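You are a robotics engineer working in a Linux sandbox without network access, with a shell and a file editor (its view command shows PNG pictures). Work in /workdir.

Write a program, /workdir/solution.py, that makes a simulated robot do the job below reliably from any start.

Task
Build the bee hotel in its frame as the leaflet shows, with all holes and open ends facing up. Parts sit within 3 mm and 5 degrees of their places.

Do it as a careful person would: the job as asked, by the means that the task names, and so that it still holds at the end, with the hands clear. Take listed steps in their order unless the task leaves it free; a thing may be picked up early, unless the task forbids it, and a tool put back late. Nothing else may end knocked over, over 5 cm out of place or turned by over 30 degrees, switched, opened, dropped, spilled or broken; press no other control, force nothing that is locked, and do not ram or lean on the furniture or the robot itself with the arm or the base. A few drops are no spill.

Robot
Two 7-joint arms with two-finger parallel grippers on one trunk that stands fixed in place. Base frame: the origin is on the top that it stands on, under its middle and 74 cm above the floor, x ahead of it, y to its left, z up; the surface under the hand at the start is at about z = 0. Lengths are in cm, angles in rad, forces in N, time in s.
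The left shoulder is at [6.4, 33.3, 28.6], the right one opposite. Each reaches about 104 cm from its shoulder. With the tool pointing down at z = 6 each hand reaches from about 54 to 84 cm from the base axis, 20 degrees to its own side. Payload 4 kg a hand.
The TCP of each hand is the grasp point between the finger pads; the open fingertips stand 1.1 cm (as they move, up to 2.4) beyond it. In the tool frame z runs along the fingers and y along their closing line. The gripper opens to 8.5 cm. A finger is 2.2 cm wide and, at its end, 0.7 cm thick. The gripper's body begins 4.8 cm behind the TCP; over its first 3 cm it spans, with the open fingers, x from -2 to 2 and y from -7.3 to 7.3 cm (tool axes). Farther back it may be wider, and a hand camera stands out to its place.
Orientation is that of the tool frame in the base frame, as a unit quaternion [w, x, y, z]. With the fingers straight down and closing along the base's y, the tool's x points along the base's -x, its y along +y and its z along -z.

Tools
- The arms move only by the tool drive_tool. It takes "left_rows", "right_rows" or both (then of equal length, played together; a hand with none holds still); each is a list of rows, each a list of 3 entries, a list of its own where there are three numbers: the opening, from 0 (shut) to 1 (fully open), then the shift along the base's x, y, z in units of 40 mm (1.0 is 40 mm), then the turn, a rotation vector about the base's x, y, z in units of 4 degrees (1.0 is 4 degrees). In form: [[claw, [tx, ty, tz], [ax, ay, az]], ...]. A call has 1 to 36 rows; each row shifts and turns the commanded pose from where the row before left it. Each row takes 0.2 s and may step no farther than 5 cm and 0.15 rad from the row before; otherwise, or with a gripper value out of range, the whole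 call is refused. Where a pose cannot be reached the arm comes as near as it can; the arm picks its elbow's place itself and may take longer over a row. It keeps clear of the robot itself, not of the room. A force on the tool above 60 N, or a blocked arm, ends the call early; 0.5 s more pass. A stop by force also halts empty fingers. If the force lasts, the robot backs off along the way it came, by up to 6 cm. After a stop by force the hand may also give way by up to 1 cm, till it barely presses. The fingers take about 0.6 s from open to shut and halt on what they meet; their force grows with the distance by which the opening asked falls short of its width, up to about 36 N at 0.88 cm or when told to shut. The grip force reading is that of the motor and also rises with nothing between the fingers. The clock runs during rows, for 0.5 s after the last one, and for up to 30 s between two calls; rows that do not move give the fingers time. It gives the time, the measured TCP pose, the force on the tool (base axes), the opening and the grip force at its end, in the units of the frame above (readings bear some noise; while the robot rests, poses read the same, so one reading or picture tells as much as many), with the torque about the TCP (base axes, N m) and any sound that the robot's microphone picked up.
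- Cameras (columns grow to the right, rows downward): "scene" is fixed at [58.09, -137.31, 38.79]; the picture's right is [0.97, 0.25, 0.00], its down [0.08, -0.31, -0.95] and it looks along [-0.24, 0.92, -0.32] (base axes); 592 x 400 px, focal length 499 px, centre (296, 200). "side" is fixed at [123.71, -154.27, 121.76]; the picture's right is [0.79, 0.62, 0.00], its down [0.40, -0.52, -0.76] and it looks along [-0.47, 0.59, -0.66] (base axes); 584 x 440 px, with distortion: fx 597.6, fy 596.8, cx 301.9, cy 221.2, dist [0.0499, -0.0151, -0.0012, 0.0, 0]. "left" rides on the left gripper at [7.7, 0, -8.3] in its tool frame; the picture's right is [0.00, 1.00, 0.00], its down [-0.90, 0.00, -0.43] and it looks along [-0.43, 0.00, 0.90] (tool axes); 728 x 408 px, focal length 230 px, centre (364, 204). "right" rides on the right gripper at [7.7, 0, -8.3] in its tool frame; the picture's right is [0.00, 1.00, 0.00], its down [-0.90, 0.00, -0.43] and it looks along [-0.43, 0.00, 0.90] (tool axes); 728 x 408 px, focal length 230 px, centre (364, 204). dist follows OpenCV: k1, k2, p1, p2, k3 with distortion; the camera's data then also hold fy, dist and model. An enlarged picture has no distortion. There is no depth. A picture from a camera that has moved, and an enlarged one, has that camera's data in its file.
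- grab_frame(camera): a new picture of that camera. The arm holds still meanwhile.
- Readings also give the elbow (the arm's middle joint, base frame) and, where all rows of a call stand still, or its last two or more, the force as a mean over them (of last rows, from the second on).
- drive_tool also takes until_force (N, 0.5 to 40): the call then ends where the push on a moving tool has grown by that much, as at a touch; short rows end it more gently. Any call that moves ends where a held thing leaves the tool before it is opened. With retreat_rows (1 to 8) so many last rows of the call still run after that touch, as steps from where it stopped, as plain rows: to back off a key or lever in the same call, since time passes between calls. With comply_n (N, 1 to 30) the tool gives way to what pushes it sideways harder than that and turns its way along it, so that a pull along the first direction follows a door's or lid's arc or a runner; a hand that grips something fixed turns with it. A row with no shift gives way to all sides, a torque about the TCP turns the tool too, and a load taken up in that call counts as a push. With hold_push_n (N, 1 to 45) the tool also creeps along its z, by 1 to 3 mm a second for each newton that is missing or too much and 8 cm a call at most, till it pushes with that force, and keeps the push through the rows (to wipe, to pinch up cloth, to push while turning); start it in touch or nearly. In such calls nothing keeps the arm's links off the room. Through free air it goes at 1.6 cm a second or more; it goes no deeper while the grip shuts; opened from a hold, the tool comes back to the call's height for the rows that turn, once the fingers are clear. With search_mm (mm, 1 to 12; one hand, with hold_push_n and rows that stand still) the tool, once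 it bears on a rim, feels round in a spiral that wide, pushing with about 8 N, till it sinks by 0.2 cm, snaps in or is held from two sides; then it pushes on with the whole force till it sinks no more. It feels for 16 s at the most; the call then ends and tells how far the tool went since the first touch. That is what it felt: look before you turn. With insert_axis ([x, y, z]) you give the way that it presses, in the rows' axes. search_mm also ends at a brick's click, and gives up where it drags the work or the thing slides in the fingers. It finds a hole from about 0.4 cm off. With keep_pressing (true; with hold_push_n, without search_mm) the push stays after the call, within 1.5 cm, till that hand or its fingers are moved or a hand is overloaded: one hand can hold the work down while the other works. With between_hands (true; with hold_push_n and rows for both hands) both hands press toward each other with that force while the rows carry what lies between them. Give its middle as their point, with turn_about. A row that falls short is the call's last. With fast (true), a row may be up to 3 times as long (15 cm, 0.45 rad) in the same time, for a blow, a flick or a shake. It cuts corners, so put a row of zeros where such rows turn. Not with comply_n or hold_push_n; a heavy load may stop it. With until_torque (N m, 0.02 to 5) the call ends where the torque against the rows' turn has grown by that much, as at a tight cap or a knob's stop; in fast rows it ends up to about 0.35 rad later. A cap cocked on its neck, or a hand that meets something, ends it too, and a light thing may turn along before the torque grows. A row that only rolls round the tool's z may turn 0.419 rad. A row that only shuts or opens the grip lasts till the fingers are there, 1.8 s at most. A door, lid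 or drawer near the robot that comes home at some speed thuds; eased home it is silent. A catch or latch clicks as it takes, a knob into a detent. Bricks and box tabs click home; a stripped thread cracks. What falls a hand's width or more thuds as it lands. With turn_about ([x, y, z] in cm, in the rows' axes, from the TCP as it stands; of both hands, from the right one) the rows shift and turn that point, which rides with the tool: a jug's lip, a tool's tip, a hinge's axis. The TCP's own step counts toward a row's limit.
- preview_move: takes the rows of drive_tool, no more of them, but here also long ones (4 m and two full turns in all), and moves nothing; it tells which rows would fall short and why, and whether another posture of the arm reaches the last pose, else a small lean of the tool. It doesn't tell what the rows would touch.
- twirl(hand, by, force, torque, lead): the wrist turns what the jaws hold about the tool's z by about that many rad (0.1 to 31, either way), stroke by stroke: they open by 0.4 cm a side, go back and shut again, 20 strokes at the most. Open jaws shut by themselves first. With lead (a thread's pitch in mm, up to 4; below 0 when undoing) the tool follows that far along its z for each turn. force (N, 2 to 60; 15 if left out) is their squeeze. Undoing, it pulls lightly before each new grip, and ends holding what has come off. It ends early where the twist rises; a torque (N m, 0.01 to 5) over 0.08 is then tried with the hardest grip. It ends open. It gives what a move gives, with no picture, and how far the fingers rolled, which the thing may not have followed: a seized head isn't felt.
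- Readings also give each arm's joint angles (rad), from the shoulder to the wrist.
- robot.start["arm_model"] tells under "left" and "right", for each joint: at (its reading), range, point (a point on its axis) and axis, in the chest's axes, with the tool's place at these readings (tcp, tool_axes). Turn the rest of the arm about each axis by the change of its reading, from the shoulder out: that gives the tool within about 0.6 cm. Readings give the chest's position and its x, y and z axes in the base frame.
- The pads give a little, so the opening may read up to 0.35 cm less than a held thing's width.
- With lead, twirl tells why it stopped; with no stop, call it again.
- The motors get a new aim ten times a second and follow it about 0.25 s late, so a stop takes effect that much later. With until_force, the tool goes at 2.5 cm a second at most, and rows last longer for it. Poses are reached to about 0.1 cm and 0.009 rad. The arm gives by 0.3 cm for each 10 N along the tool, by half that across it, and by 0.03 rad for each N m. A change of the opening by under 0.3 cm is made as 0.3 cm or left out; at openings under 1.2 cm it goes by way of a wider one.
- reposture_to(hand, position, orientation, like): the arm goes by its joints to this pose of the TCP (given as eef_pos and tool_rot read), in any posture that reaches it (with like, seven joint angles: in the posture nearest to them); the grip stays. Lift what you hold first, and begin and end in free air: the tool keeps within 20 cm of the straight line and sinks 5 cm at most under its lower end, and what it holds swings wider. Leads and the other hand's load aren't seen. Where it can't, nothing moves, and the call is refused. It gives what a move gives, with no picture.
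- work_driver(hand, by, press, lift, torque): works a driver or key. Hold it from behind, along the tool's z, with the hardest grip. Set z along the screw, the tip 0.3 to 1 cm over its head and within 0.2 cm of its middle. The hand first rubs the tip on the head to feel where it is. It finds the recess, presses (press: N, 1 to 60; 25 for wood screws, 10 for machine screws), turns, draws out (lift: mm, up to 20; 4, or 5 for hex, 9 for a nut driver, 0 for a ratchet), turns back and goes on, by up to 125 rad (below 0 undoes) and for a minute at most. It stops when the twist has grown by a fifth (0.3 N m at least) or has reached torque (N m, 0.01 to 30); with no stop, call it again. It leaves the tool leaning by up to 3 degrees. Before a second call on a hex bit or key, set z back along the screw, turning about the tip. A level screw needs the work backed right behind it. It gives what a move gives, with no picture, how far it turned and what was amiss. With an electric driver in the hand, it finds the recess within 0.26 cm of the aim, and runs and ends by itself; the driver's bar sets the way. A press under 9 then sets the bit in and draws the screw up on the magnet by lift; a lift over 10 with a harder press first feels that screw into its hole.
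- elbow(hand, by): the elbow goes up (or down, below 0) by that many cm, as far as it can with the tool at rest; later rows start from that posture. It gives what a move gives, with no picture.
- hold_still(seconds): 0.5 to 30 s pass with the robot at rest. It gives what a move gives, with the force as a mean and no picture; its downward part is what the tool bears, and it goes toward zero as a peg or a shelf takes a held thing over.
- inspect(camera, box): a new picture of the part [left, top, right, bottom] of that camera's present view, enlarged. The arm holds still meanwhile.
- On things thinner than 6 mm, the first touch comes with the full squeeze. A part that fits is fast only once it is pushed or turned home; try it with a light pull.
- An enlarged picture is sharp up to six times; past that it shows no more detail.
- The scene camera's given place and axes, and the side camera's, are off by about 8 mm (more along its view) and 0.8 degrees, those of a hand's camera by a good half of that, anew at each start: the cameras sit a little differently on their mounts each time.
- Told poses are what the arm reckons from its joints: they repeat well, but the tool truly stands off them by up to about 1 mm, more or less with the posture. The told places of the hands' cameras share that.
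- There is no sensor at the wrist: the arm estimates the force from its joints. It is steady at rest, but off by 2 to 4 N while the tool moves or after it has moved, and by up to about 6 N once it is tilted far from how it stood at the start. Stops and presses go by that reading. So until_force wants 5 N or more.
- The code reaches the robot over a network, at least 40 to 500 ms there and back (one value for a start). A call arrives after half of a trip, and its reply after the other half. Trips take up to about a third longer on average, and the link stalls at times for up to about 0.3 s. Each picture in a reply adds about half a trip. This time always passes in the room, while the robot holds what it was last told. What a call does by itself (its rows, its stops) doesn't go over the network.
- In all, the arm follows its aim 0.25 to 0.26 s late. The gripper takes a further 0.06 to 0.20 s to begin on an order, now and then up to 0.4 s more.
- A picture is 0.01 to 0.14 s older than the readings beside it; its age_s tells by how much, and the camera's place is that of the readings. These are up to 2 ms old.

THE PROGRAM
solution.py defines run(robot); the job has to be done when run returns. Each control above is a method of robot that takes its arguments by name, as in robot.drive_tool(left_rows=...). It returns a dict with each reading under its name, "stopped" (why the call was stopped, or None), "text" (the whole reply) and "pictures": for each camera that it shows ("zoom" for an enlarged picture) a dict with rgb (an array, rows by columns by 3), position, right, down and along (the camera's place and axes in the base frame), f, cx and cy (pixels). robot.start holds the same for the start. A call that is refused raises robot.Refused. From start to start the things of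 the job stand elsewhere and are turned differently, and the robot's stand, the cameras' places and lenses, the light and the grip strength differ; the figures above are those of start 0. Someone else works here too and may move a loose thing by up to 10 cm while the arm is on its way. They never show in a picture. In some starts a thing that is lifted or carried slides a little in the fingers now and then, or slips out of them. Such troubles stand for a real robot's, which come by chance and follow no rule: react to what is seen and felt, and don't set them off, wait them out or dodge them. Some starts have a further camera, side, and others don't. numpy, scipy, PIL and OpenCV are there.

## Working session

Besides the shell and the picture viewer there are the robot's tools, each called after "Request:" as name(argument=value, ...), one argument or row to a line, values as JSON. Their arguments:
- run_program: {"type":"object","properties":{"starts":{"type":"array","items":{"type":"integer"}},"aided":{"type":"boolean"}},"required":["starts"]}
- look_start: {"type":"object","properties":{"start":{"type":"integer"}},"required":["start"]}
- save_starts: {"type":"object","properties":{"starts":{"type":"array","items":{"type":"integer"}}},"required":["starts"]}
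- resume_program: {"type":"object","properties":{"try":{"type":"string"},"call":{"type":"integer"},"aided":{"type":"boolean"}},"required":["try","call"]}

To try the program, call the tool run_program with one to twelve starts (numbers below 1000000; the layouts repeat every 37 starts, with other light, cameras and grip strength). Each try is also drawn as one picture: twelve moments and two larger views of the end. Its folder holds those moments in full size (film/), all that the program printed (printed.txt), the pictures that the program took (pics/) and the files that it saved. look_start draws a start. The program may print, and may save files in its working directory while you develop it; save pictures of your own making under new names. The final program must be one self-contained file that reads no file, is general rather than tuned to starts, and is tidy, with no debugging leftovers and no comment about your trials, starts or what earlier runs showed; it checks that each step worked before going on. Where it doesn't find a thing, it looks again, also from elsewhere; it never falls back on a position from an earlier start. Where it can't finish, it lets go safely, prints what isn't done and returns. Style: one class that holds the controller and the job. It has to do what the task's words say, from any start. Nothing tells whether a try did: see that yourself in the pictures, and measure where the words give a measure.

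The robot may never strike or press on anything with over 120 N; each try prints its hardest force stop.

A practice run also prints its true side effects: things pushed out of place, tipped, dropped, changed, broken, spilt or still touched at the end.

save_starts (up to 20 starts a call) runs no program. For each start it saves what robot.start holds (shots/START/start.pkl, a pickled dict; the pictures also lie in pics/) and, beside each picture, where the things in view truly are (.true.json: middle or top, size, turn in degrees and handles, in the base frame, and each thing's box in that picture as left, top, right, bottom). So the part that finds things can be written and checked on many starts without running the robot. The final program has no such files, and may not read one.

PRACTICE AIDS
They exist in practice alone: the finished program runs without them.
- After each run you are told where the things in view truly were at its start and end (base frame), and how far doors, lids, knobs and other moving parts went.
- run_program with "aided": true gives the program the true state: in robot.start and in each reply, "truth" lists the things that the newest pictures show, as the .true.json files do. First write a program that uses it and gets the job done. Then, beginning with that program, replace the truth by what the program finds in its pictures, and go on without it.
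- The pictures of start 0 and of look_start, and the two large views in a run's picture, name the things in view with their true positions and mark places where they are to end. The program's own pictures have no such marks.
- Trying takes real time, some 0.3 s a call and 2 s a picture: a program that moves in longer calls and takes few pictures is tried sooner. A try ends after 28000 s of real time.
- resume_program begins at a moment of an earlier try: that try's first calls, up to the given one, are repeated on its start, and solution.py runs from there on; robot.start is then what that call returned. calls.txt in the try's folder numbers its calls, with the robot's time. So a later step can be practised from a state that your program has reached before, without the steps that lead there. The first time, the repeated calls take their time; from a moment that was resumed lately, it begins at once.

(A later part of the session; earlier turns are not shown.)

```bash
cd /workdir; head -c 29000 src/d_robot.py
```

```text
# ---------------------------------------------------------------- the job

TRAVEL_HEIGHT = 11.5
COLUMN = thing(SimpleNamespace(solids=[disc(5.0, 0, 35), disc(7.5, 11, 35)]), level(*SHOULDER[:2]))
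WORK_AREA = ((-4.0, -96.0), (70.0, 14.0))
SWEEP_RADII = (37.0, 44.0, 30.0)
DITHER = [(0, 0), (0, 0), (1, 0), (-1, 0), (0, 1), (0, -1), (2, 0), (-2, 0)]
FRAME_MIDDLE = level(-12.0)
MOUNT_SPREAD = [0.5, 0.5, 0.5, 0.6, 0.6, 0.6]


def standing(shape):
    """Uncertainty of a thing that stands on a level face."""
    return [0.5, 0.5, 0.0, 0.0, 0.0, 0.0 if shape.symmetry == 0 else 4.0]


def foot_of(shape):
    """The corners of a part's foot; of a round one, its middle."""
    corners = shape.solids[0].corners
    return corners[corners[:, 2] == 0] * (shape.symmetry > 0)


def around(spot, reach):
    return spot[:2] - reach, spot[:2] + reach


def overlap(item, other):
    """Whether two things would take up the same room."""
    cores = [(a, b, apply(inverse(b.pose) @ a.pose, a.shape.skin)) for a, b in ((item, other), (other, item))]
    return any(inside(b.shape.solids, points).any() for _, b, points in cores)


class BeeHotel:
    """Drives the right arm, keeps track of the parts and builds them in one by one."""

    def __init__(self, robot):
        self.robot = robot
        self.reply = robot.start
        self.aim = self.measured()
        self.gap = FULL_GAP
        self.camera_in_tool = inverse(self.aim) @ self.told_pose(robot.start["pictures"]["right"])
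        self.mounts = {"right": np.eye(4), "scene": np.eye(4)}
        self.overview = self.view_of(robot.start["pictures"]["scene"], "scene")
        self.frame = None
        self.steps = leaflet()
        self.loose, self.built = [], []
        self.held, self.in_hand = None, None
        self.missed_at = {}

    # ------------------------------------------------------------ moving

    def measured(self, hand="right"):
        w, x, y, z = self.reply[hand + "_tool_rot"]
        return pose(self.reply[hand + "_eef_pos"], np.degrees(Rotation.from_quat([x, y, z, w]).as_rotvec()))

    def drive(self, path, **options):
        """Plays the poses as rows; tells whether they ran to their end."""
        rows = []
        for goal in path:
            shift, turn = difference(self.aim, goal)
            rows.append([min(1.0, self.gap / FULL_GAP), (shift / 4).tolist(), (turn / 4).tolist()])
            self.aim = goal
        for first in range(0, len(rows), 36):
            self.reply = self.robot.drive_tool(right_rows=rows[first:first + 36], **options)
            if self.reply["stopped"]:
                self.aim = self.measured()
            self.check_hold()
            if self.reply["stopped"]:
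                return False
        return True

    def check_hold(self):
        """Raises LookupError if the fingers have lost their part."""
        if self.held and self.reply["right_finger_gap"] < self.held.shape.width - 0.45:
            name, self.held = self.held.shape.name, None
            self.missed_at[name] = self.aim[:3, 3]
            raise LookupError(f"the {name} slipped out of the fingers")

    def route(self, goals, stride=4.0):
        """Poses that lead through the goals on arcs about the arm's column."""
        path, last = [], self.aim
        for goal in goals:
            if goal is last:
                continue
            start, end = to_polar(last), to_polar(goal)
            fine = [leaned_into_reach(from_polar(start + s * (end - start))) for s in np.linspace(0, 1, 13)[1:-1]]
            fine = [last, *fine, goal]
            moves = [difference(a, b) for a, b in zip(fine, fine[1:])]
            cost = np.r_[0, np.cumsum([max(np.linalg.norm(s) / stride, np.linalg.norm(t) / 7.5, 1e-6)
                                       for s, t in moves])]
            for spent in np.linspace(0, cost[-1], int(cost[-1]) + 2)[1:]:
                i = min(np.searchsorted(cost, spent), len(moves)) - 1
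                share = (spent - cost[i]) / (cost[i + 1] - cost[i])
                path.append(nudged(fine[i], share * moves[i][0], share * moves[i][1]))
            last = goal
        return path

    def move(self, *goals, stride=4.0, rest=1, **options):
        return self.drive(self.route(goals, stride) + [goals[-1]] * rest, **options)

    def park_left_arm(self):
        start = self.measured("left")[:3, 3]
        raised = np.r_[start[:2], 40.0]
        rows = []
        for shift in (raised - start, (42.0, 33.0, 40.0) - raised):
            count = int(np.linalg.norm(shift) / 4) + 1
            rows += [[1.0, (shift / count / 4).tolist(), [0.0, 0.0, 0.0]]] * count
        self.reply = self.robot.drive_tool(left_rows=rows)

    # ------------------------------------------------------------ looking

    @staticmethod
    def told_pose(picture):
        axes = np.column_stack([picture["right"], picture["down"], picture["along"]])
        return pose(picture["position"], np.degrees(Rotation.from_matrix(axes).as_rotvec()))

    def view_of(self, picture, camera):
        """The picture with its camera's corrected pose."""
        told = self.told_pose(picture)
        tool = told @ inverse(self.camera_in_tool) if camera == "right" else self.measured()
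        view = SimpleNamespace(
            image=cv2.GaussianBlur(picture["rgb"].astype(np.float32), (0, 0), 0.7), camera=camera,
            focal=picture["f"], centre=np.array([picture["cx"], picture["cy"]]) - 0.5,
            pose=told @ self.mounts[camera], tool=tool,
            gripper=thing(SimpleNamespace(solids=gripper_solids(self.reply["right_finger_gap"])), tool))
        view.usable = usable_part(view)
        return view

    def look(self):
        return self.view_of(self.robot.grab_frame(camera="right")["pictures"]["right"], "right")

    def look_closely(self, view, points):
        """An enlarged view of the points by a camera that hasn't moved since its last view."""
        pixels = project(view, points.reshape(-1, 3))[0]
        box = np.clip([pixels.min(axis=0) - 8, pixels.max(axis=0) + 8], 0, view.image.shape[1::-1])
        reply = self.robot.inspect(camera=view.camera, box=[int(n) for n in box.ravel()])
        return self.view_of(reply["pictures"]["zoom"], view.camera)

    def look_across(self, *items):
        """An enlarged view of the frame and the items by the scene camera, or none if it doesn't show the frame."""
        view = self.look_closely(self.overview, np.vstack([corners_of(item) for item in (self.frame, *items)]))
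        things = [*self.things(), *items]
        fit([view], [(self.frame, np.zeros(6))], things, (0.25, 0.15, 0.1), [0.1, 0.1, 0.1, 0.02, 0.02, 0.1])
        self.note("    across", support([view], self.frame, things))
        return [view] if support([view], self.frame, things)[0] > 0.45 else []

    def calibrate_scene_camera(self):
        view = self.look_closely(self.overview, corners_of(self.frame) + np.array([[[-3, -3, -3]], [[3, 3, 3]]]))
        seen = thing(FRAME, self.frame.pose)
        scan([view], seen, self.loose, view.pose, [span(4.0, 0.1), span(4.0, 0.1), 0, 0, 0, 0])
        before = view.pose
        view.pose = self.frame.pose @ inverse(seen.pose) @ view.pose
        fit([view], [(self.frame, np.zeros(6))], self.loose, (0.4, 0.3, 0.2, 0.15, 0.1), [1, 1, 1.5, 0.8, 0.8, 0.8])
        self.mounts["scene"] = inverse(before) @ view.pose
        self.overview.pose = view.pose
        self.note("scene", np.r_[difference(np.eye(4), self.mounts["scene"])], support([view], self.frame, self.loose))

    def sweep(self, radius=37.0, height=27.0):
        """Views of the whole work area, taken on an arc about the arm's column."""
        views = []
        bearings = np.arange(-66.0, 70.0, 19.0)
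        if to_polar(self.aim)[1] > 0:
            bearings = bearings[::-1]
        self.move(leaned_into_reach(nudged(self.aim, UP * max(0.0, height - self.aim[2, 3]))), rest=0)
        for bearing in bearings:
            self.move(from_polar([radius, bearing, height, 90.0, 0.0, 0.0]))
            views.append(self.look())
        return views

    def things(self):
        return [self.frame, *self.built, *self.loose]

    def calibrate(self, views, items, reaches):
        """Fits the things and the camera's mount to the views together."""
        loose = [(item, standing(item.shape)) for item in items]
        self.mounts["right"] = self.mounts["right"] @ fit(views, loose, items, reaches, MOUNT_SPREAD)

    def spot_frame(self, views):
        """The frame's rough pose, or None."""
        (corner, far), cell = np.array(WORK_AREA), 0.25
        size = tuple(int(n) for n in (far - corner) / cell)
        plan = cv2.GaussianBlur(plan_of_edges(views, WALL_TOP, corner, size, cell), (0, 0), 0.8)
        points, tangents = level_edges(FRAME, WALL_TOP)
        for x, y, yaw in best_matches(plan, corner, cell, points - FRAME_MIDDLE[:3, 3], tangents, range(0, 360, 3)):
            return level(x, y, 0, yaw) @ inverse(FRAME_MIDDLE)
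        return None

    def circle(self, middle):
        """Views of a spot from its four sides."""
        views = []
        tools = [middle @ level(yaw=side) @ downward(-4.0, 0, 21.0, 0) for side in range(0, 360, 90)]
        for tool in sorted(tools, key=lambda t: to_polar(t)[3]):
            self.travel(leaned_into_reach(tool))
            views.append(self.look())
        return views

    def measure_frame(self, rough, close, wide):
        """Calibrates the camera's mount on the frame; tells whether the views then agree."""
        middles = []
        for view in close:
            seen = thing(FRAME, rough)
            scan([view], seen, [], rough @ FRAME_MIDDLE, [span(2.0, 0.2), span(2.0, 0.2), span(1.2, 0.6), 0, 0, span(2, 2)])
            fit([view], [(seen, [1, 1, 1, 0.3, 0.3, 3])], [], (0.4, 0.3, 0.2))
            middles.append((seen.pose @ FRAME_MIDDLE)[:3, 3])
        middle = np.mean(middles, axis=0) * (1, 1, 0)
        shift = pose(np.mean([(middle - m) @ view.pose[:3, :3] for m, view in zip(middles, close)], axis=0))
        self.frame = thing(FRAME, level(*middle, heading(seen.pose[:, 0])) @ inverse(FRAME_MIDDLE))
        self.mounts["right"] = self.mounts["right"] @ shift
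        for view in close + wide:
            view.pose = view.pose @ shift
        self.calibrate(close + wide, [self.frame], (0.4, 0.3, 0.2, 0.15, 0.1))
        return min(support([view], self.frame, [])[0] for view in close) > 0.7

    def candidates(self, views, shape, area, count):
        """Up to count standing parts of that shape that the views may show in the area."""
        corner, cell = np.array(area[0]), 0.15
        size = tuple(int(n) for n in (area[1] - corner) / cell)
        plan = plan_of_edges(views, shape.seat + shape.top, corner, size, cell)
        points, tangents = level_edges(shape, shape.top)
        yaws = np.arange(0, 180, 24 / np.linalg.norm(points[:, :2], axis=1).max()) if shape.symmetry else [0]
        fixed, found = [self.frame, *self.built], []
        for x, y, yaw in islice(best_matches(plan, corner, cell, points, tangents, yaws), 80):
            near = best_views(views, np.array([x, y, shape.seat + shape.top]), 4)
            items = [thing(shape, level(x, y, shape.seat, yaw + turn), shape.cover) for turn in range(0, max(shape.symmetry, 1), 180)]
            off_tint = np.linalg.norm(tint(near, items[0], fixed) - shape.tint)
            if off_tint > 0.3 or any(overlap(items[0], other) for other in fixed):
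                continue
            for item in items:
                fit(near, [(item, standing(shape))], fixed, (0.3, 0.2, 0.12))
                item.merit = support(near, item, fixed)[0] - 0.8 * max(0.0, off_tint - 0.08)
            found.append(max(items, key=lambda i: i.merit))
            if len(found) == count:
                break
        return found

    def missing(self, shape):
        """How many parts of that shape are neither built in nor known to stand somewhere."""
        return sum(step.shape is shape for step in self.steps) - sum(t.shape is shape for t in self.built + self.loose)

    def find_parts(self, views, area=WORK_AREA):
        """Adds to the loose parts those missing ones that the views show in the area."""
        shapes = {step.shape.name: step.shape for step in self.steps if self.missing(step.shape)}.values()
        found = [item for shape in shapes for item in self.candidates(views, shape, area, self.missing(shape) + 5)]
        for item in sorted(found, key=lambda i: -i.merit):
            if item.merit > 0.55 and self.missing(item.shape) and not any(overlap(item, t) for t in self.loose):
                self.loose.append(item)

    def survey(self):
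        """Finds the frame and the parts, and calibrates the camera on them."""
        for radius in SWEEP_RADII:
            wide = self.sweep(radius)
            rough = self.spot_frame(wide)
            if rough is None:
                continue
            close = self.circle(rough @ FRAME_MIDDLE)
            if self.measure_frame(rough, close, wide):
                self.find_parts(close + wide)
                self.calibrate(close + wide, self.things(), (0.2, 0.15, 0.1))
                self.calibrate_scene_camera()
                return
            self.mounts["right"] = np.eye(4)
        raise RuntimeError("the frame was not found")

    def review(self, view):
        """Forgets the loose parts that the view should show but doesn't, and looks for them in it."""
        for part in self.loose:
            if np.linalg.norm(part.pose[:2, 3] - view.tool[:2, 3]) < 22 and best_views([view], part.pose[:3, 3], 1):
                seen = thing(part.shape, part.pose, part.cover)
                others = without(self.things(), part)
                fit([view], [(seen, standing(part.shape))], others, (0.3, 0.15))
                share, count = support([view], seen, others)
                if share < 0.5 and count > 30:
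                    self.note("  gone", part.shape.name, part.pose[:3, 3], (share, count))
                    self.forget(part)
        self.find_parts([view], around(view.tool[:3, 3], 16))

    def forget(self, part):
        self.loose = without(self.loose, part)
        self.missed_at[part.shape.name] = part.pose[:3, 3]

    def search(self, shape):
        """Looks for the missing parts of that shape where one was last missed, then all over the work area."""
        spot = self.missed_at.pop(shape.name, None)
        if self.missing(shape) and spot is not None:
            self.gap = FULL_GAP
            self.find_parts(self.circle(level(*spot[:2], 0, heading(spot - SHOULDER) + 45)), around(spot, 20))
            self.note("  search near", shape.name, self.missing(shape))
        for radius in SWEEP_RADII:
            if self.missing(shape):
                self.find_parts(self.sweep(radius))
                self.note("  search", shape.name, radius, self.missing(shape))
        if self.missing(shape):
            raise RuntimeError(f"a {shape.name} was not found")

    # ------------------------------------------------------------ picking

    def set_gap(self, gap, rest=1):
        self.gap = gap
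        self.drive([self.aim] * (1 + rest))

    def raised(self, tool, lowest):
        """The pose lifted till the fingers, and what they hold, clear that height."""
        bottom = apply(tool, gripper_points(self.gap))[:, 2].min()
        if self.held:
            bottom = min(bottom, corners_of(thing(self.held.shape, tool @ self.in_hand))[:, 2].min())
        return nudged(tool, UP * max(0.0, lowest - bottom))

    def travel(self, goal, **options):
        """Up, across and down to the goal, over the tops of all parts."""
        above = [leaned_into_reach(self.raised(leaned_into_reach(self.raised(t, TRAVEL_HEIGHT)), TRAVEL_HEIGHT))
                 for t in (self.aim, goal)]
        outside = [leaned_into_reach(from_polar(np.r_[22.0, to_polar(t)[1:4], 0, 0])) if to_polar(t)[0] < 22 else t
                   for t in above]
        apart = np.abs(to_polar(above[0]) - to_polar(above[1]))[[1, 3]].max() > 15
        self.move(above[0], *outside * int(apart), above[1], goal, **options)
        shift, turn = difference(self.aim, self.measured())
        self.aim = nudged(self.aim, 0.5 * shift, 0.5 * turn)

    def lower(self, distance, stride, force):
        """Feels its way straight down; gives how much of the distance is left."""
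        floor, left = self.measured()[2, 3] - distance, distance
        while not self.move(nudged(self.aim, -UP * left), stride=stride, rest=0, until_force=force):
            before, left = left, self.measured()[2, 3] - floor
            if before - left < 0.15 or left < 0.1:
                return left
        return 0.0

    @staticmethod
    def awkwardness(tool, gap, things):
        """Cost of a tool pose: infinite where the arm can't take it or the gripper has no room."""
        own_yaw = to_polar(tool)[3]
        if not (wrist_in_reach(tool) and 25 < own_yaw < 335):
            return np.inf
        room = clearance(tool, gap, things)
        return np.inf if room < 0.03 else 1 / min(room, 1.2) + ((own_yaw - 180) / 150) ** 4

    def placings(self, step, grip):
        """(cost, turn) of the best way round in which a part in that grip can be set in its place."""
        shape = step.shape
        turns = range(0, 360, shape.symmetry or 15)
        return min((self.awkwardness(self.frame.pose @ step.place @ level(yaw=turn) @ grip, shape.width + 0.4,
                                     [self.frame, *self.built]), turn) for turn in turns)

    def choose_grip(self, step, part):
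        """(cost, turn, lean) of the best grip on a standing part."""
        shape, best = part.shape, (np.inf, 0, 0)
        others = [COLUMN] + without(self.things(), part)
        for lean in sorted(range(-15, 43, 3), key=abs):
            if 0.25 * abs(lean) > best[0]:
                break
            for turn in range(0, 360, shape.grip_step):
                grip = level(yaw=turn) @ grip_pose(shape, lean)
                cost = 0.25 * abs(lean) + self.awkwardness(part.pose @ grip, shape.width + 1.2, others)
                if cost < best[0]:
                    best = min(best, (cost + self.placings(step, grip)[0], turn, lean))
        return best

    def best_pick(self, step):
        """The loose part that is easiest to take for the step, and the tool's pose in its axes."""
        shape = step.shape
        choices = [(self.choose_grip(step, part), part) for part in self.loose if part.shape is shape]
        (cost, turn, lean), part = min(choices, key=lambda choice: choice[0])
        self.note("pick", shape.name, cost, turn, lean, part.pose[:3, 3])
        if cost == np.inf:
            raise RuntimeError(f"there is no room to grip the {shape.name}")
        return part, level(yaw=turn) @ grip_pose(shape, lean)

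    def confirm(self, view, part):
        """Fits a standing part to the view; tells whether it is there."""
        before = part.pose
        fit([view], [(part, standing(part.shape))], self.things(), (0.4, 0.3, 0.2, 0.12))
        self.note("  seen", np.r_[difference(before, part.pose)][[0, 1, 5]], support([view], part, self.things()))
        return support([view], part, self.things())[0] > 0.7

    def gauge(self, block):
        """Measures from straight above which side of the nearly square block is the longer one."""
        radius, bearing = to_polar(block.pose)[:2]
        above = from_polar([radius + 1.0, bearing, 18.0, 40.0 if radius < 35 else 180.0, 0, 0])
        self.travel(leaned_into_reach(above @ pose(-self.camera_in_tool[:3, 3] * (1, 1, 0))))
        view = self.look()
        if not self.confirm(view, block):
            return
        view = self.look_closely(view, corners_of(block))
        fit([view], [(block, [0.1, 0.1, 0.2, 0, 0, 1])], [], (0.12, 0.08))
        points, tangents = visible_edges(view, block, [])
        planes, miss, _ = match_edges(view, points, tangents, 0.1)
        local = apply(inverse(block.pose), points)
        beyond = -miss * np.sign(dot(planes, (points - block.pose[:3, 3]) * (1, 1, 0)))
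        sizes = [sum(np.median(beyond[side * local[:, axis] > 2.3]) for side in (-1, 1)) for axis in (0, 1)]
        sizes = np.add(sizes, (block.shape.length, block.shape.width))
        self.note("  gauge", sizes * 10, block.pose[:3, 3], heading(block.pose[:, 0]))
        block.pose = level(*block.pose[:2, 3], 0, heading(block.pose[:, 0]) + 90 * (sizes[0] > sizes[1]))
        block.gauged = True

    def pick(self, step):
        """Takes up a part for the step; tells whether the fingers hold one."""
        shape = step.shape
        self.search(shape)
        part, grip = self.best_pick(step)
        self.gap = min(FULL_GAP, shape.width + 4.0)
        if shape is DRILLED_BLOCK and not hasattr(part, "gauged"):
            self.gauge(part)
            part, grip = self.best_pick(step)
        self.travel(leaned_into_reach(self.raised(part.pose @ grip, TRAVEL_HEIGHT)))
        view = self.look()
        if not self.confirm(view, part):
            self.forget(part)
        self.review(view)
        others = [COLUMN] + without(self.things(), part)
        if len(others) > len(self.things()) or clearance(part.pose @ grip, shape.width + 1.2, others) < 0:
            return False
        goal = part.pose @ grip
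        self.gap = shape.width + 1.2
        self.move(self.raised(goal, part.pose[2, 3] + shape.height + 0.8))
        self.move(goal, stride=0.6, until_force=12)
        if not self.confirm(self.look(), part) or np.linalg.norm(difference(self.measured(), part.pose @ grip)[0]) > 0.4:
            self.move(self.raised(self.aim, TRAVEL_HEIGHT), stride=1.5)
            return False
        self.set_gap(0.0)
        self.note('    gap', self.reply['right_finger_gap'])
        if abs(self.reply["right_finger_gap"] - shape.width) > 0.3:
            self.set_gap(shape.width + 1.2)
            self.move(self.raised(self.aim, TRAVEL_HEIGHT), stride=1.5)
            return False
        self.loose = without(self.loose, part)
        shift, turn = difference(inverse(grip), inverse(self.measured()) @ part.pose)
        self.held, self.in_hand, part.cover = part, nudged(inverse(grip), shift * (1, 0, 1), turn * (0, 1, 0)), -1.0
        self.gripped = self.in_hand
        self.move(nudged(self.aim, UP * 3.5), stride=1.0, rest=0)
        return True

    # ------------------------------------------------------------ placing

    def track_frame(self, view):
        """Follows the frame, with all that is built into it, as it shifts between its cleats."""
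        before = self.frame.pose
        self.frame.pose = level(*before[:2, 3], 0, heading(before[:, 0]))
        things = [*self.built, self.held] if self.held else self.built
        fit([view], [(self.frame, [0.2, 0.2, 0.05, 0.1, 0.1, 0.5])], things, (0.35, 0.2, 0.12, 0.08))
        for part in self.built:
            part.pose = self.frame.pose @ inverse(before) @ part.pose
        self.note("    frame", self.frame.pose[:3, 3], heading(self.frame.pose[:, 0]), support([view], self.frame, things))

    def track_held(self, views):
        """Follows the held part as it slides or turns between the pads."""
        part, tool = self.held, views[0].tool
        things = self.things()
        kept, slid = (thing(part.shape, tool @ self.in_hand, pivot=inverse(self.in_hand)) for _ in range(2))
        scan(views, slid, things, tool, [span(1.5, 0.15), 0, span(1.5, 0.15), 0, span(21, 1.5), 0])
        for guess in (kept, slid):
            fit(views, [(guess, [0.2, 0.1, 0.2, 0.5, 1.5, 0.5])], things, (0.3, 0.2, 0.12, 0.08))
            guess.merit = np.mean([support([view], guess, things)[0] for view in views])
        best = slid if slid.merit > kept.merit + 0.05 else kept
        part.pose, self.in_hand = best.pose, inverse(tool) @ best.pose
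        self.note("    in hand", np.r_[difference(self.gripped, self.in_hand)], *[support([view], part, things) for view in views], "SLID" * (best is slid))
        return best.merit

    def sight(self, step):
        """Looks at the held part and at the frame; gives the part's place."""
        view = self.look()
        self.check_hold()
        self.held.pose = view.tool @ self.in_hand
        self.track_frame(view)
        if self.track_held([view, *self.look_across(self.held)]) < 0.6:
            self.track_held([view])
        things = [*self.things(), self.held]
        if step.shape is THICK_CANE or step.shape is THIN_CANE:
            plate = next(t for t in self.built if t.shape is CANE_PLATE)
            fit([view], [(plate, [0.1, 0.1, 0.03, 0.1, 0.1, 0.5])], things, (0.2, 0.12, 0.08))
            return plate.pose @ level(-PLATE_X, 0, -LEDGE_TOP) @ step.place
        return self.frame.pose @ step.place

    def align(self, goal):
        """Corrects the aim till the readings put the held part's foot at the goal, well within its slack."""
        shape = self.held.shape
        foot = foot_of(shape)
        for attempt in range(10):
            now = self.measured() @ self.in_hand
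            miss = apply(inverse(goal) @ now, foot) - foot
            if np.max(np.abs(miss) / (*shape.slack, 0.3)) < 0.45 + 0.05 * attempt:
                break
            shift, turn = difference(now, goal)
            gain = 1.0 if np.linalg.norm(shift) > 0.15 else 0.7
            self.move(nudged(now, gain * shift, gain * turn) @ inverse(now) @ self.aim, stride=1.0)
        self.note("    aligned", attempt, np.r_[difference(np.eye(4), inverse(goal) @ self.measured() @ self.in_hand)])

    def height_over(self, place):
        return (self.measured() @ self.in_hand)[2, 3] - place[2, 3]

    def insert(self, step, turn, offset):
        """Brings the held part from above its place down to its seat; tells whether it got there."""
        depth = step.entry - step.place[2, 3]
        goal = self.sight(step) @ turn
        self.align(nudged(goal @ level(*offset), UP * (depth + 0.3)))
        left = self.lower(self.height_over(goal) - depth + 0.9, 0.15, 8)
        self.note("  entry", left, np.r_[difference(np.eye(4), inverse(goal) @ self.measured() @ self.in_hand)] - [0, 0, depth, 0, 0, 0])
        goal = self.sight(step) @ turn
        self.note("  entered", np.r_[difference(np.eye(4), inverse(goal) @ self.measured() @ self.in_hand)] - [0, 0, depth, 0, 0, 0])
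        foot = apply(inverse(goal) @ self.held.pose, foot_of(step.shape))
        if foot[:, 2].max() > depth - 0.35 or tilt(self.held.pose) > 3:
            return False
        left = self.lower(self.height_over(goal) - 0.3, 0.45, 15)
        if left < 0.3:
            self.move(nudged(self.aim, -UP * 0.7), stride=0.12, rest=0, until_force=8)
        self.note("  seated", left, np.r_[difference(np.eye(4), inverse(goal) @ self.measured() @ self.in_hand)])
        return self.height_over(goal) < 0.3

    def place(self, step):
        """Sets the held part in its place and lets go of it."""
        shape = step.shape
        cost, turn = self.placings(step, inverse(self.in_hand))
        turn, place = level(yaw=turn), self.frame.pose @ step.place
        aside = level(0.6 * (shape is ROOF))

        def tool_over(height):
            return nudged(place @ aside @ turn @ inverse(self.in_hand), UP * (height - place[2, 3]))

        self.travel(self.raised(tool_over(0), TRAVEL_HEIGHT), stride=3.0)
        place = self.sight(step)
        self.move(self.raised(tool_over(0), TRAVEL_HEIGHT), tool_over(step.entry + 0.4), stride=1.0, until_force=10)
        for offset in DITHER:
            if self.insert(step, turn, 0.08 * np.array(offset)):
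                break
            self.move(self.raised(self.aim, step.entry + 0.5), stride=0.5)
        else:
            raise RuntimeError(f"the {shape.name} does not go into its place")
        part, self.held = self.held, None
        self.set_gap(shape.width + 0.5)
        part.pose = self.frame.pose @ step.place
        self.built.append(part)
        self.move(self.raised(self.aim, TRAVEL_HEIGHT), stride=1.5)
        view = self.look()
        self.track_frame(view)
        fit([view], [(part, [0.2, 0.2, 0.1, 0.5, 0.5, 1.0 * (shape.symmetry > 0)])], self.things(), (0.3, 0.2, 0.12, 0.08))
        self.note("  check", np.r_[difference(np.eye(4), inverse(self.frame.pose @ step.place) @ part.pose)], support([view], part, self.things()))
        if support([view], part, self.things())[0] < 0.6:
            raise RuntimeError(f"the {shape.name} is not in its place")

    def carry_out(self, step):
        for _ in range(8):
            try:
                if self.pick(step):
                    return self.place(step)
            except LookupError as loss:
                self.note("LOST", repr(loss), self.reply["stopped"], self.aim[:3, 3])
                print(loss, self.aim[:3, 3].round(1), self.reply["t"], (self.reply["stopped"] or "")[:18])
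                self.move(self.raised(self.aim, TRAVEL_HEIGHT), stride=1.5)
        raise RuntimeError(f"the {step.shape.name} could not be taken up")
```

```bash
cd /workdir; cat src/z_dev.py; cat dev/off.py dev/rep.py dev/pv.py dev/sv.py; ls runs | tail -30; ls runs/016_start7 | head; nproc; free -g
```

```text
import pickle, time
np.set_printoptions(precision=3, suppress=True, linewidth=200)
VERBOSE = 0
class Dev(BeeHotel):
    def __init__(self, robot):
        self.log = []; self.trace = []; self.notes = open('notes.txt', 'w'); self.tag = ''
        super().__init__(robot)
    def view_of(self, picture, camera):
        v = super().view_of(picture, camera)
        if not hasattr(self, 'steps'): return v
        ok, jpg = cv2.imencode('.png', picture['rgb'])
        self.log.append(dict(tag=self.tag, pic={k: w for k, w in picture.items() if k != 'rgb'}, png=jpg, gap=self.reply['right_finger_gap'], mount=self.mounts[camera].copy(), camera=camera, tool=self.measured(), cit=self.camera_in_tool,
                             frame=None if self.frame is None else self.frame.pose.copy(), loose=[(t.shape.name, t.pose.copy()) for t in self.loose], built=[(t.shape.name, t.pose.copy()) for t in self.built], held=self.held and (self.held.shape.name, self.in_hand.copy())))
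        return v
    def drive(self, path, **options):
        try: ok = super().drive(path, **options)
        except LookupError:
            self.note('  lost in path of', len(path), 'from', path[0][:3, 3], 'to', path[-1][:3, 3]); raise
        r = self.reply
        s, t = difference(path[-1], self.measured())
        self.trace.append((self.tag, len(path), options, r['t'], r['right_eef_pos'], s, t, r['right_force'], r['right_finger_gap'], r['right_joint angles'], r['stopped']))
        if VERBOSE and self.tag != 'survey': print('   drive', len(path), options or '', 't', r['t'], 'at', r['right_eef_pos'], 'err', s, t.round(2), 'F', r['right_force'], 'gap', r['right_finger_gap'], 'J7', r['right_joint angles'][6], r['stopped'] or '')
        if r['stopped'] and not options: self.note('STOP', r['stopped'])
        return ok
    def save(self):
        pickle.dump(self.log, open('log.pkl', 'wb')); pickle.dump(self.trace, open('trace.pkl', 'wb')); self.notes.close()
    def note(self, *a):
        print(*[('(%.2f,%d)' % x if isinstance(x, tuple) and len(x) == 2 else '%.2f' % x if isinstance(x, float) else x.round(2) if isinstance(x, np.ndarray) else x) for x in a], '#%d' % (len(self.log) - 1), file=self.notes)
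def robot_time(h): return h.reply['t']
def run(robot):
    h = Dev(robot)
    try:
        h.park_left_arm(); h.tag = 'survey'; h.survey(); print(len(h.loose), h.frame.pose[:3, 3], heading(h.frame.pose[:, 0]))
        for i, step in enumerate(h.steps):
            h.tag = 'step%d' % i; h.note('== step', i, 't', robot_time(h))
            try:
                h.carry_out(step)
            except RuntimeError as e:
                print('step', i, e); h.note('FAILED', repr(e))
                break
    finally:
        h.save()
import sys, glob, pickle, time, importlib, cv2, numpy as np
sys.path.insert(0,'/workdir'); sys.path.insert(0,'/workdir/dev')
from solution import *
import solution as S
from mont import mont
from truth import truth
np.set_printoptions(precision=3,suppress=True,linewidth=200)
SHAPES={s.name:s for s in vars(S).values() if isinstance(s,SimpleNamespace) and hasattr(s,'edges')}
def logs(run):
    d=glob.glob(f'/workdir/runs/{run}'+('' if '_' in run else '_*'))[0]
    return pickle.load(open(d+'/log.pkl','rb')), int(d.split('start')[1].split('_')[0])
def hotel(e):
    h=BeeHotel.__new__(BeeHotel); h.camera_in_tool=e['cit']; h.mounts={'right':e['mount'],'scene':e['mount']}; h.measured=lambda: e['tool']; h.note=lambda *a: None; h.steps=leaflet(); h.cast=e.get('cast',np.zeros(2)); h.reply={'right_finger_gap':e['gap']}
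    h.frame=None if e['frame'] is None else thing(FRAME,e['frame'].copy())
    h.loose=[thing(SHAPES[n],p.copy()) for n,p in e['loose']]; h.built=[thing(SHAPES[n],p.copy()) for n,p in e['built']]
    return h
def view(e,mount=None):
    h=hotel(e)
    if mount is not None: h.mounts['right']=mount
    rgb=cv2.imdecode(e['png'],1); v=h.view_of(dict(e['pic'],rgb=rgb),e.get('camera','right')); v.rgb=rgb; v.tag=e['tag']; return v
def draw(v,items,things=None,k=1.5,box=None):
    im=cv2.resize(v.rgb[:,:,::-1],None,fx=k,fy=k,interpolation=cv2.INTER_CUBIC)
    for it in items:
        p,t=visible_edges(v,it,things or items)
        if not len(p): continue
        _,miss,st=match_edges(v,p,t,0.15); u,d=project(v,p)
        for q,m,s,dd in zip(u,miss,st,d):
            good=s>6 and abs(m)<0.04+0.6*dd/v.focal
            cv2.circle(im,tuple(np.round(((q+0.5)*k-0.5)*8).astype(int)),7,(255,255,0) if good else (255,0,255),-1,cv2.LINE_AA,3)
    if box is not None: im=im[int(box[1]*k):int(box[3]*k),int(box[0]*k):int(box[2]*k)]
    cv2.putText(im,v.tag,(3,14),0,0.5,(0,255,255),1)
    return im
def short(T):
    return np.r_[T[:3,3],np.degrees(Rotation.from_matrix(T[:3,:3]).as_rotvec())]
"""rep.py RUN [starts]: condensed report of the notes"""
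import re,sys,glob
for d in sorted(glob.glob(f'/workdir/runs/{sys.argv[1]}_start*'),key=lambda d:int(d.split('start')[1])):
    s=d.split('start')[1]
    if sys.argv[2:] and s not in sys.argv[2:]: continue
    print('#####',s); step=None; last=None
    for l in open(d+'/notes.txt'):
        l=l.rstrip()
        if l.startswith('== step'): step=l.split()[2]
        m=re.search(r'in hand \[(.*?)\] \((.*?),',l); show=False
        if m:
            v=[float(x) for x in m.group(1).split()]
            show=(max(map(abs,v[:3]))>0.3 or max(map(abs,v[3:]))>2 or float(m.group(2))<0.75) and not(last and last[0]==step and max(abs(a-b)*w for a,b,w in zip(v,last[1],[5,5,5,1,1,1]))<1) or 'SLID' in l
            if show: last=(step,v)
        elif l.startswith(('LOST',)): print(step,'LOST',l[-30:])
        elif l.startswith(('FAILED','STOP','  search','  gone','  lost','!')): show=True
        elif l.startswith('  gauge'): show='nan' in l
        elif l.startswith('  entry'): show=float(l.split()[1])>0.29
        elif l.startswith('  seated'): show=float(l.split()[1])>0.2
        elif l.startswith(('  check','    across','  seen')): show=float(re.search(r'\((.*?),',l).group(1))<(0.5 if 'across' in l else 0.75)
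        if show: print(step,re.sub(' +',' ',l)[:115])
"""pv.py k box run:idx[r] ...   overlay of logged state"""
from off import *
k=float(sys.argv[1]); box=eval(sys.argv[2]); ims=[]
for a in sys.argv[3:]:
    run,i=a.split(':'); raw=i.endswith('r'); i=int(i.rstrip('r')); L,s=logs(run); e=L[i]; v=view(e); h=hotel(e); T=[t for t in h.things() if t]
    if e.get('held'): T.append(thing(SHAPES[e['held'][0]],v.tool@e['held'][1]))
    v.tag='%s %d %s'%(run,i,v.tag); ims.append(draw(v,[] if raw else T,T,k,box))
mont(ims,'/workdir/dev/m1.png',max(1,int(1600/ims[0].shape[1])))
"""sv.py RUN k box|- idx...  (draws the state logged with the NEXT view, i.e. after the fits)"""
from off import *
L,s=logs(sys.argv[1]); k=float(sys.argv[2]); box=None if sys.argv[3]=='-' else eval(sys.argv[3]); ims=[]
if len(sys.argv)==4: print([(i,e['tag']) for i,e in enumerate(L)])
for a in sys.argv[4:]:
    raw=a.endswith('r'); i=int(a.rstrip('r')); e=L[i]; v=view(e); h=hotel(e); T=[t for t in h.things() if t]
    if e.get('held'):
        n=L[min(i+1,len(L)-1)].get('held') or e['held']
        T.append(thing(SHAPES[e['held'][0]],v.tool@(n[1] if n[0]==e['held'][0] else e['held'][1])))
    v.tag='%d %s'%(i,v.tag); ims.append(draw(v,[] if raw else T,T,k,box))
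if ims: mont(ims,'/workdir/dev/m1.png',max(1,int(1900/ims[0].shape[1])))
010_start0
011_start11
011_start14
011_start15
011_start16
011_start2
011_start3
011_start4
011_start7
012_start0
013_start0
014_start0
015_start1
015_start10
015_start2
015_start3
015_start4
015_start5
015_start6
015_start7
015_start8
015_start9
016_start1
016_start3
016_start4
016_start5
016_start6
016_start7
016_start8
016_start9
calls.txt
film
film.png
log.pkl
notes.txt
pics
printed.txt
solution.py
trace.pkl
2
               total        used        free      shared  buff/cache   available
Mem:               3           0           3           0           0           3
Swap:              0           0           0
```

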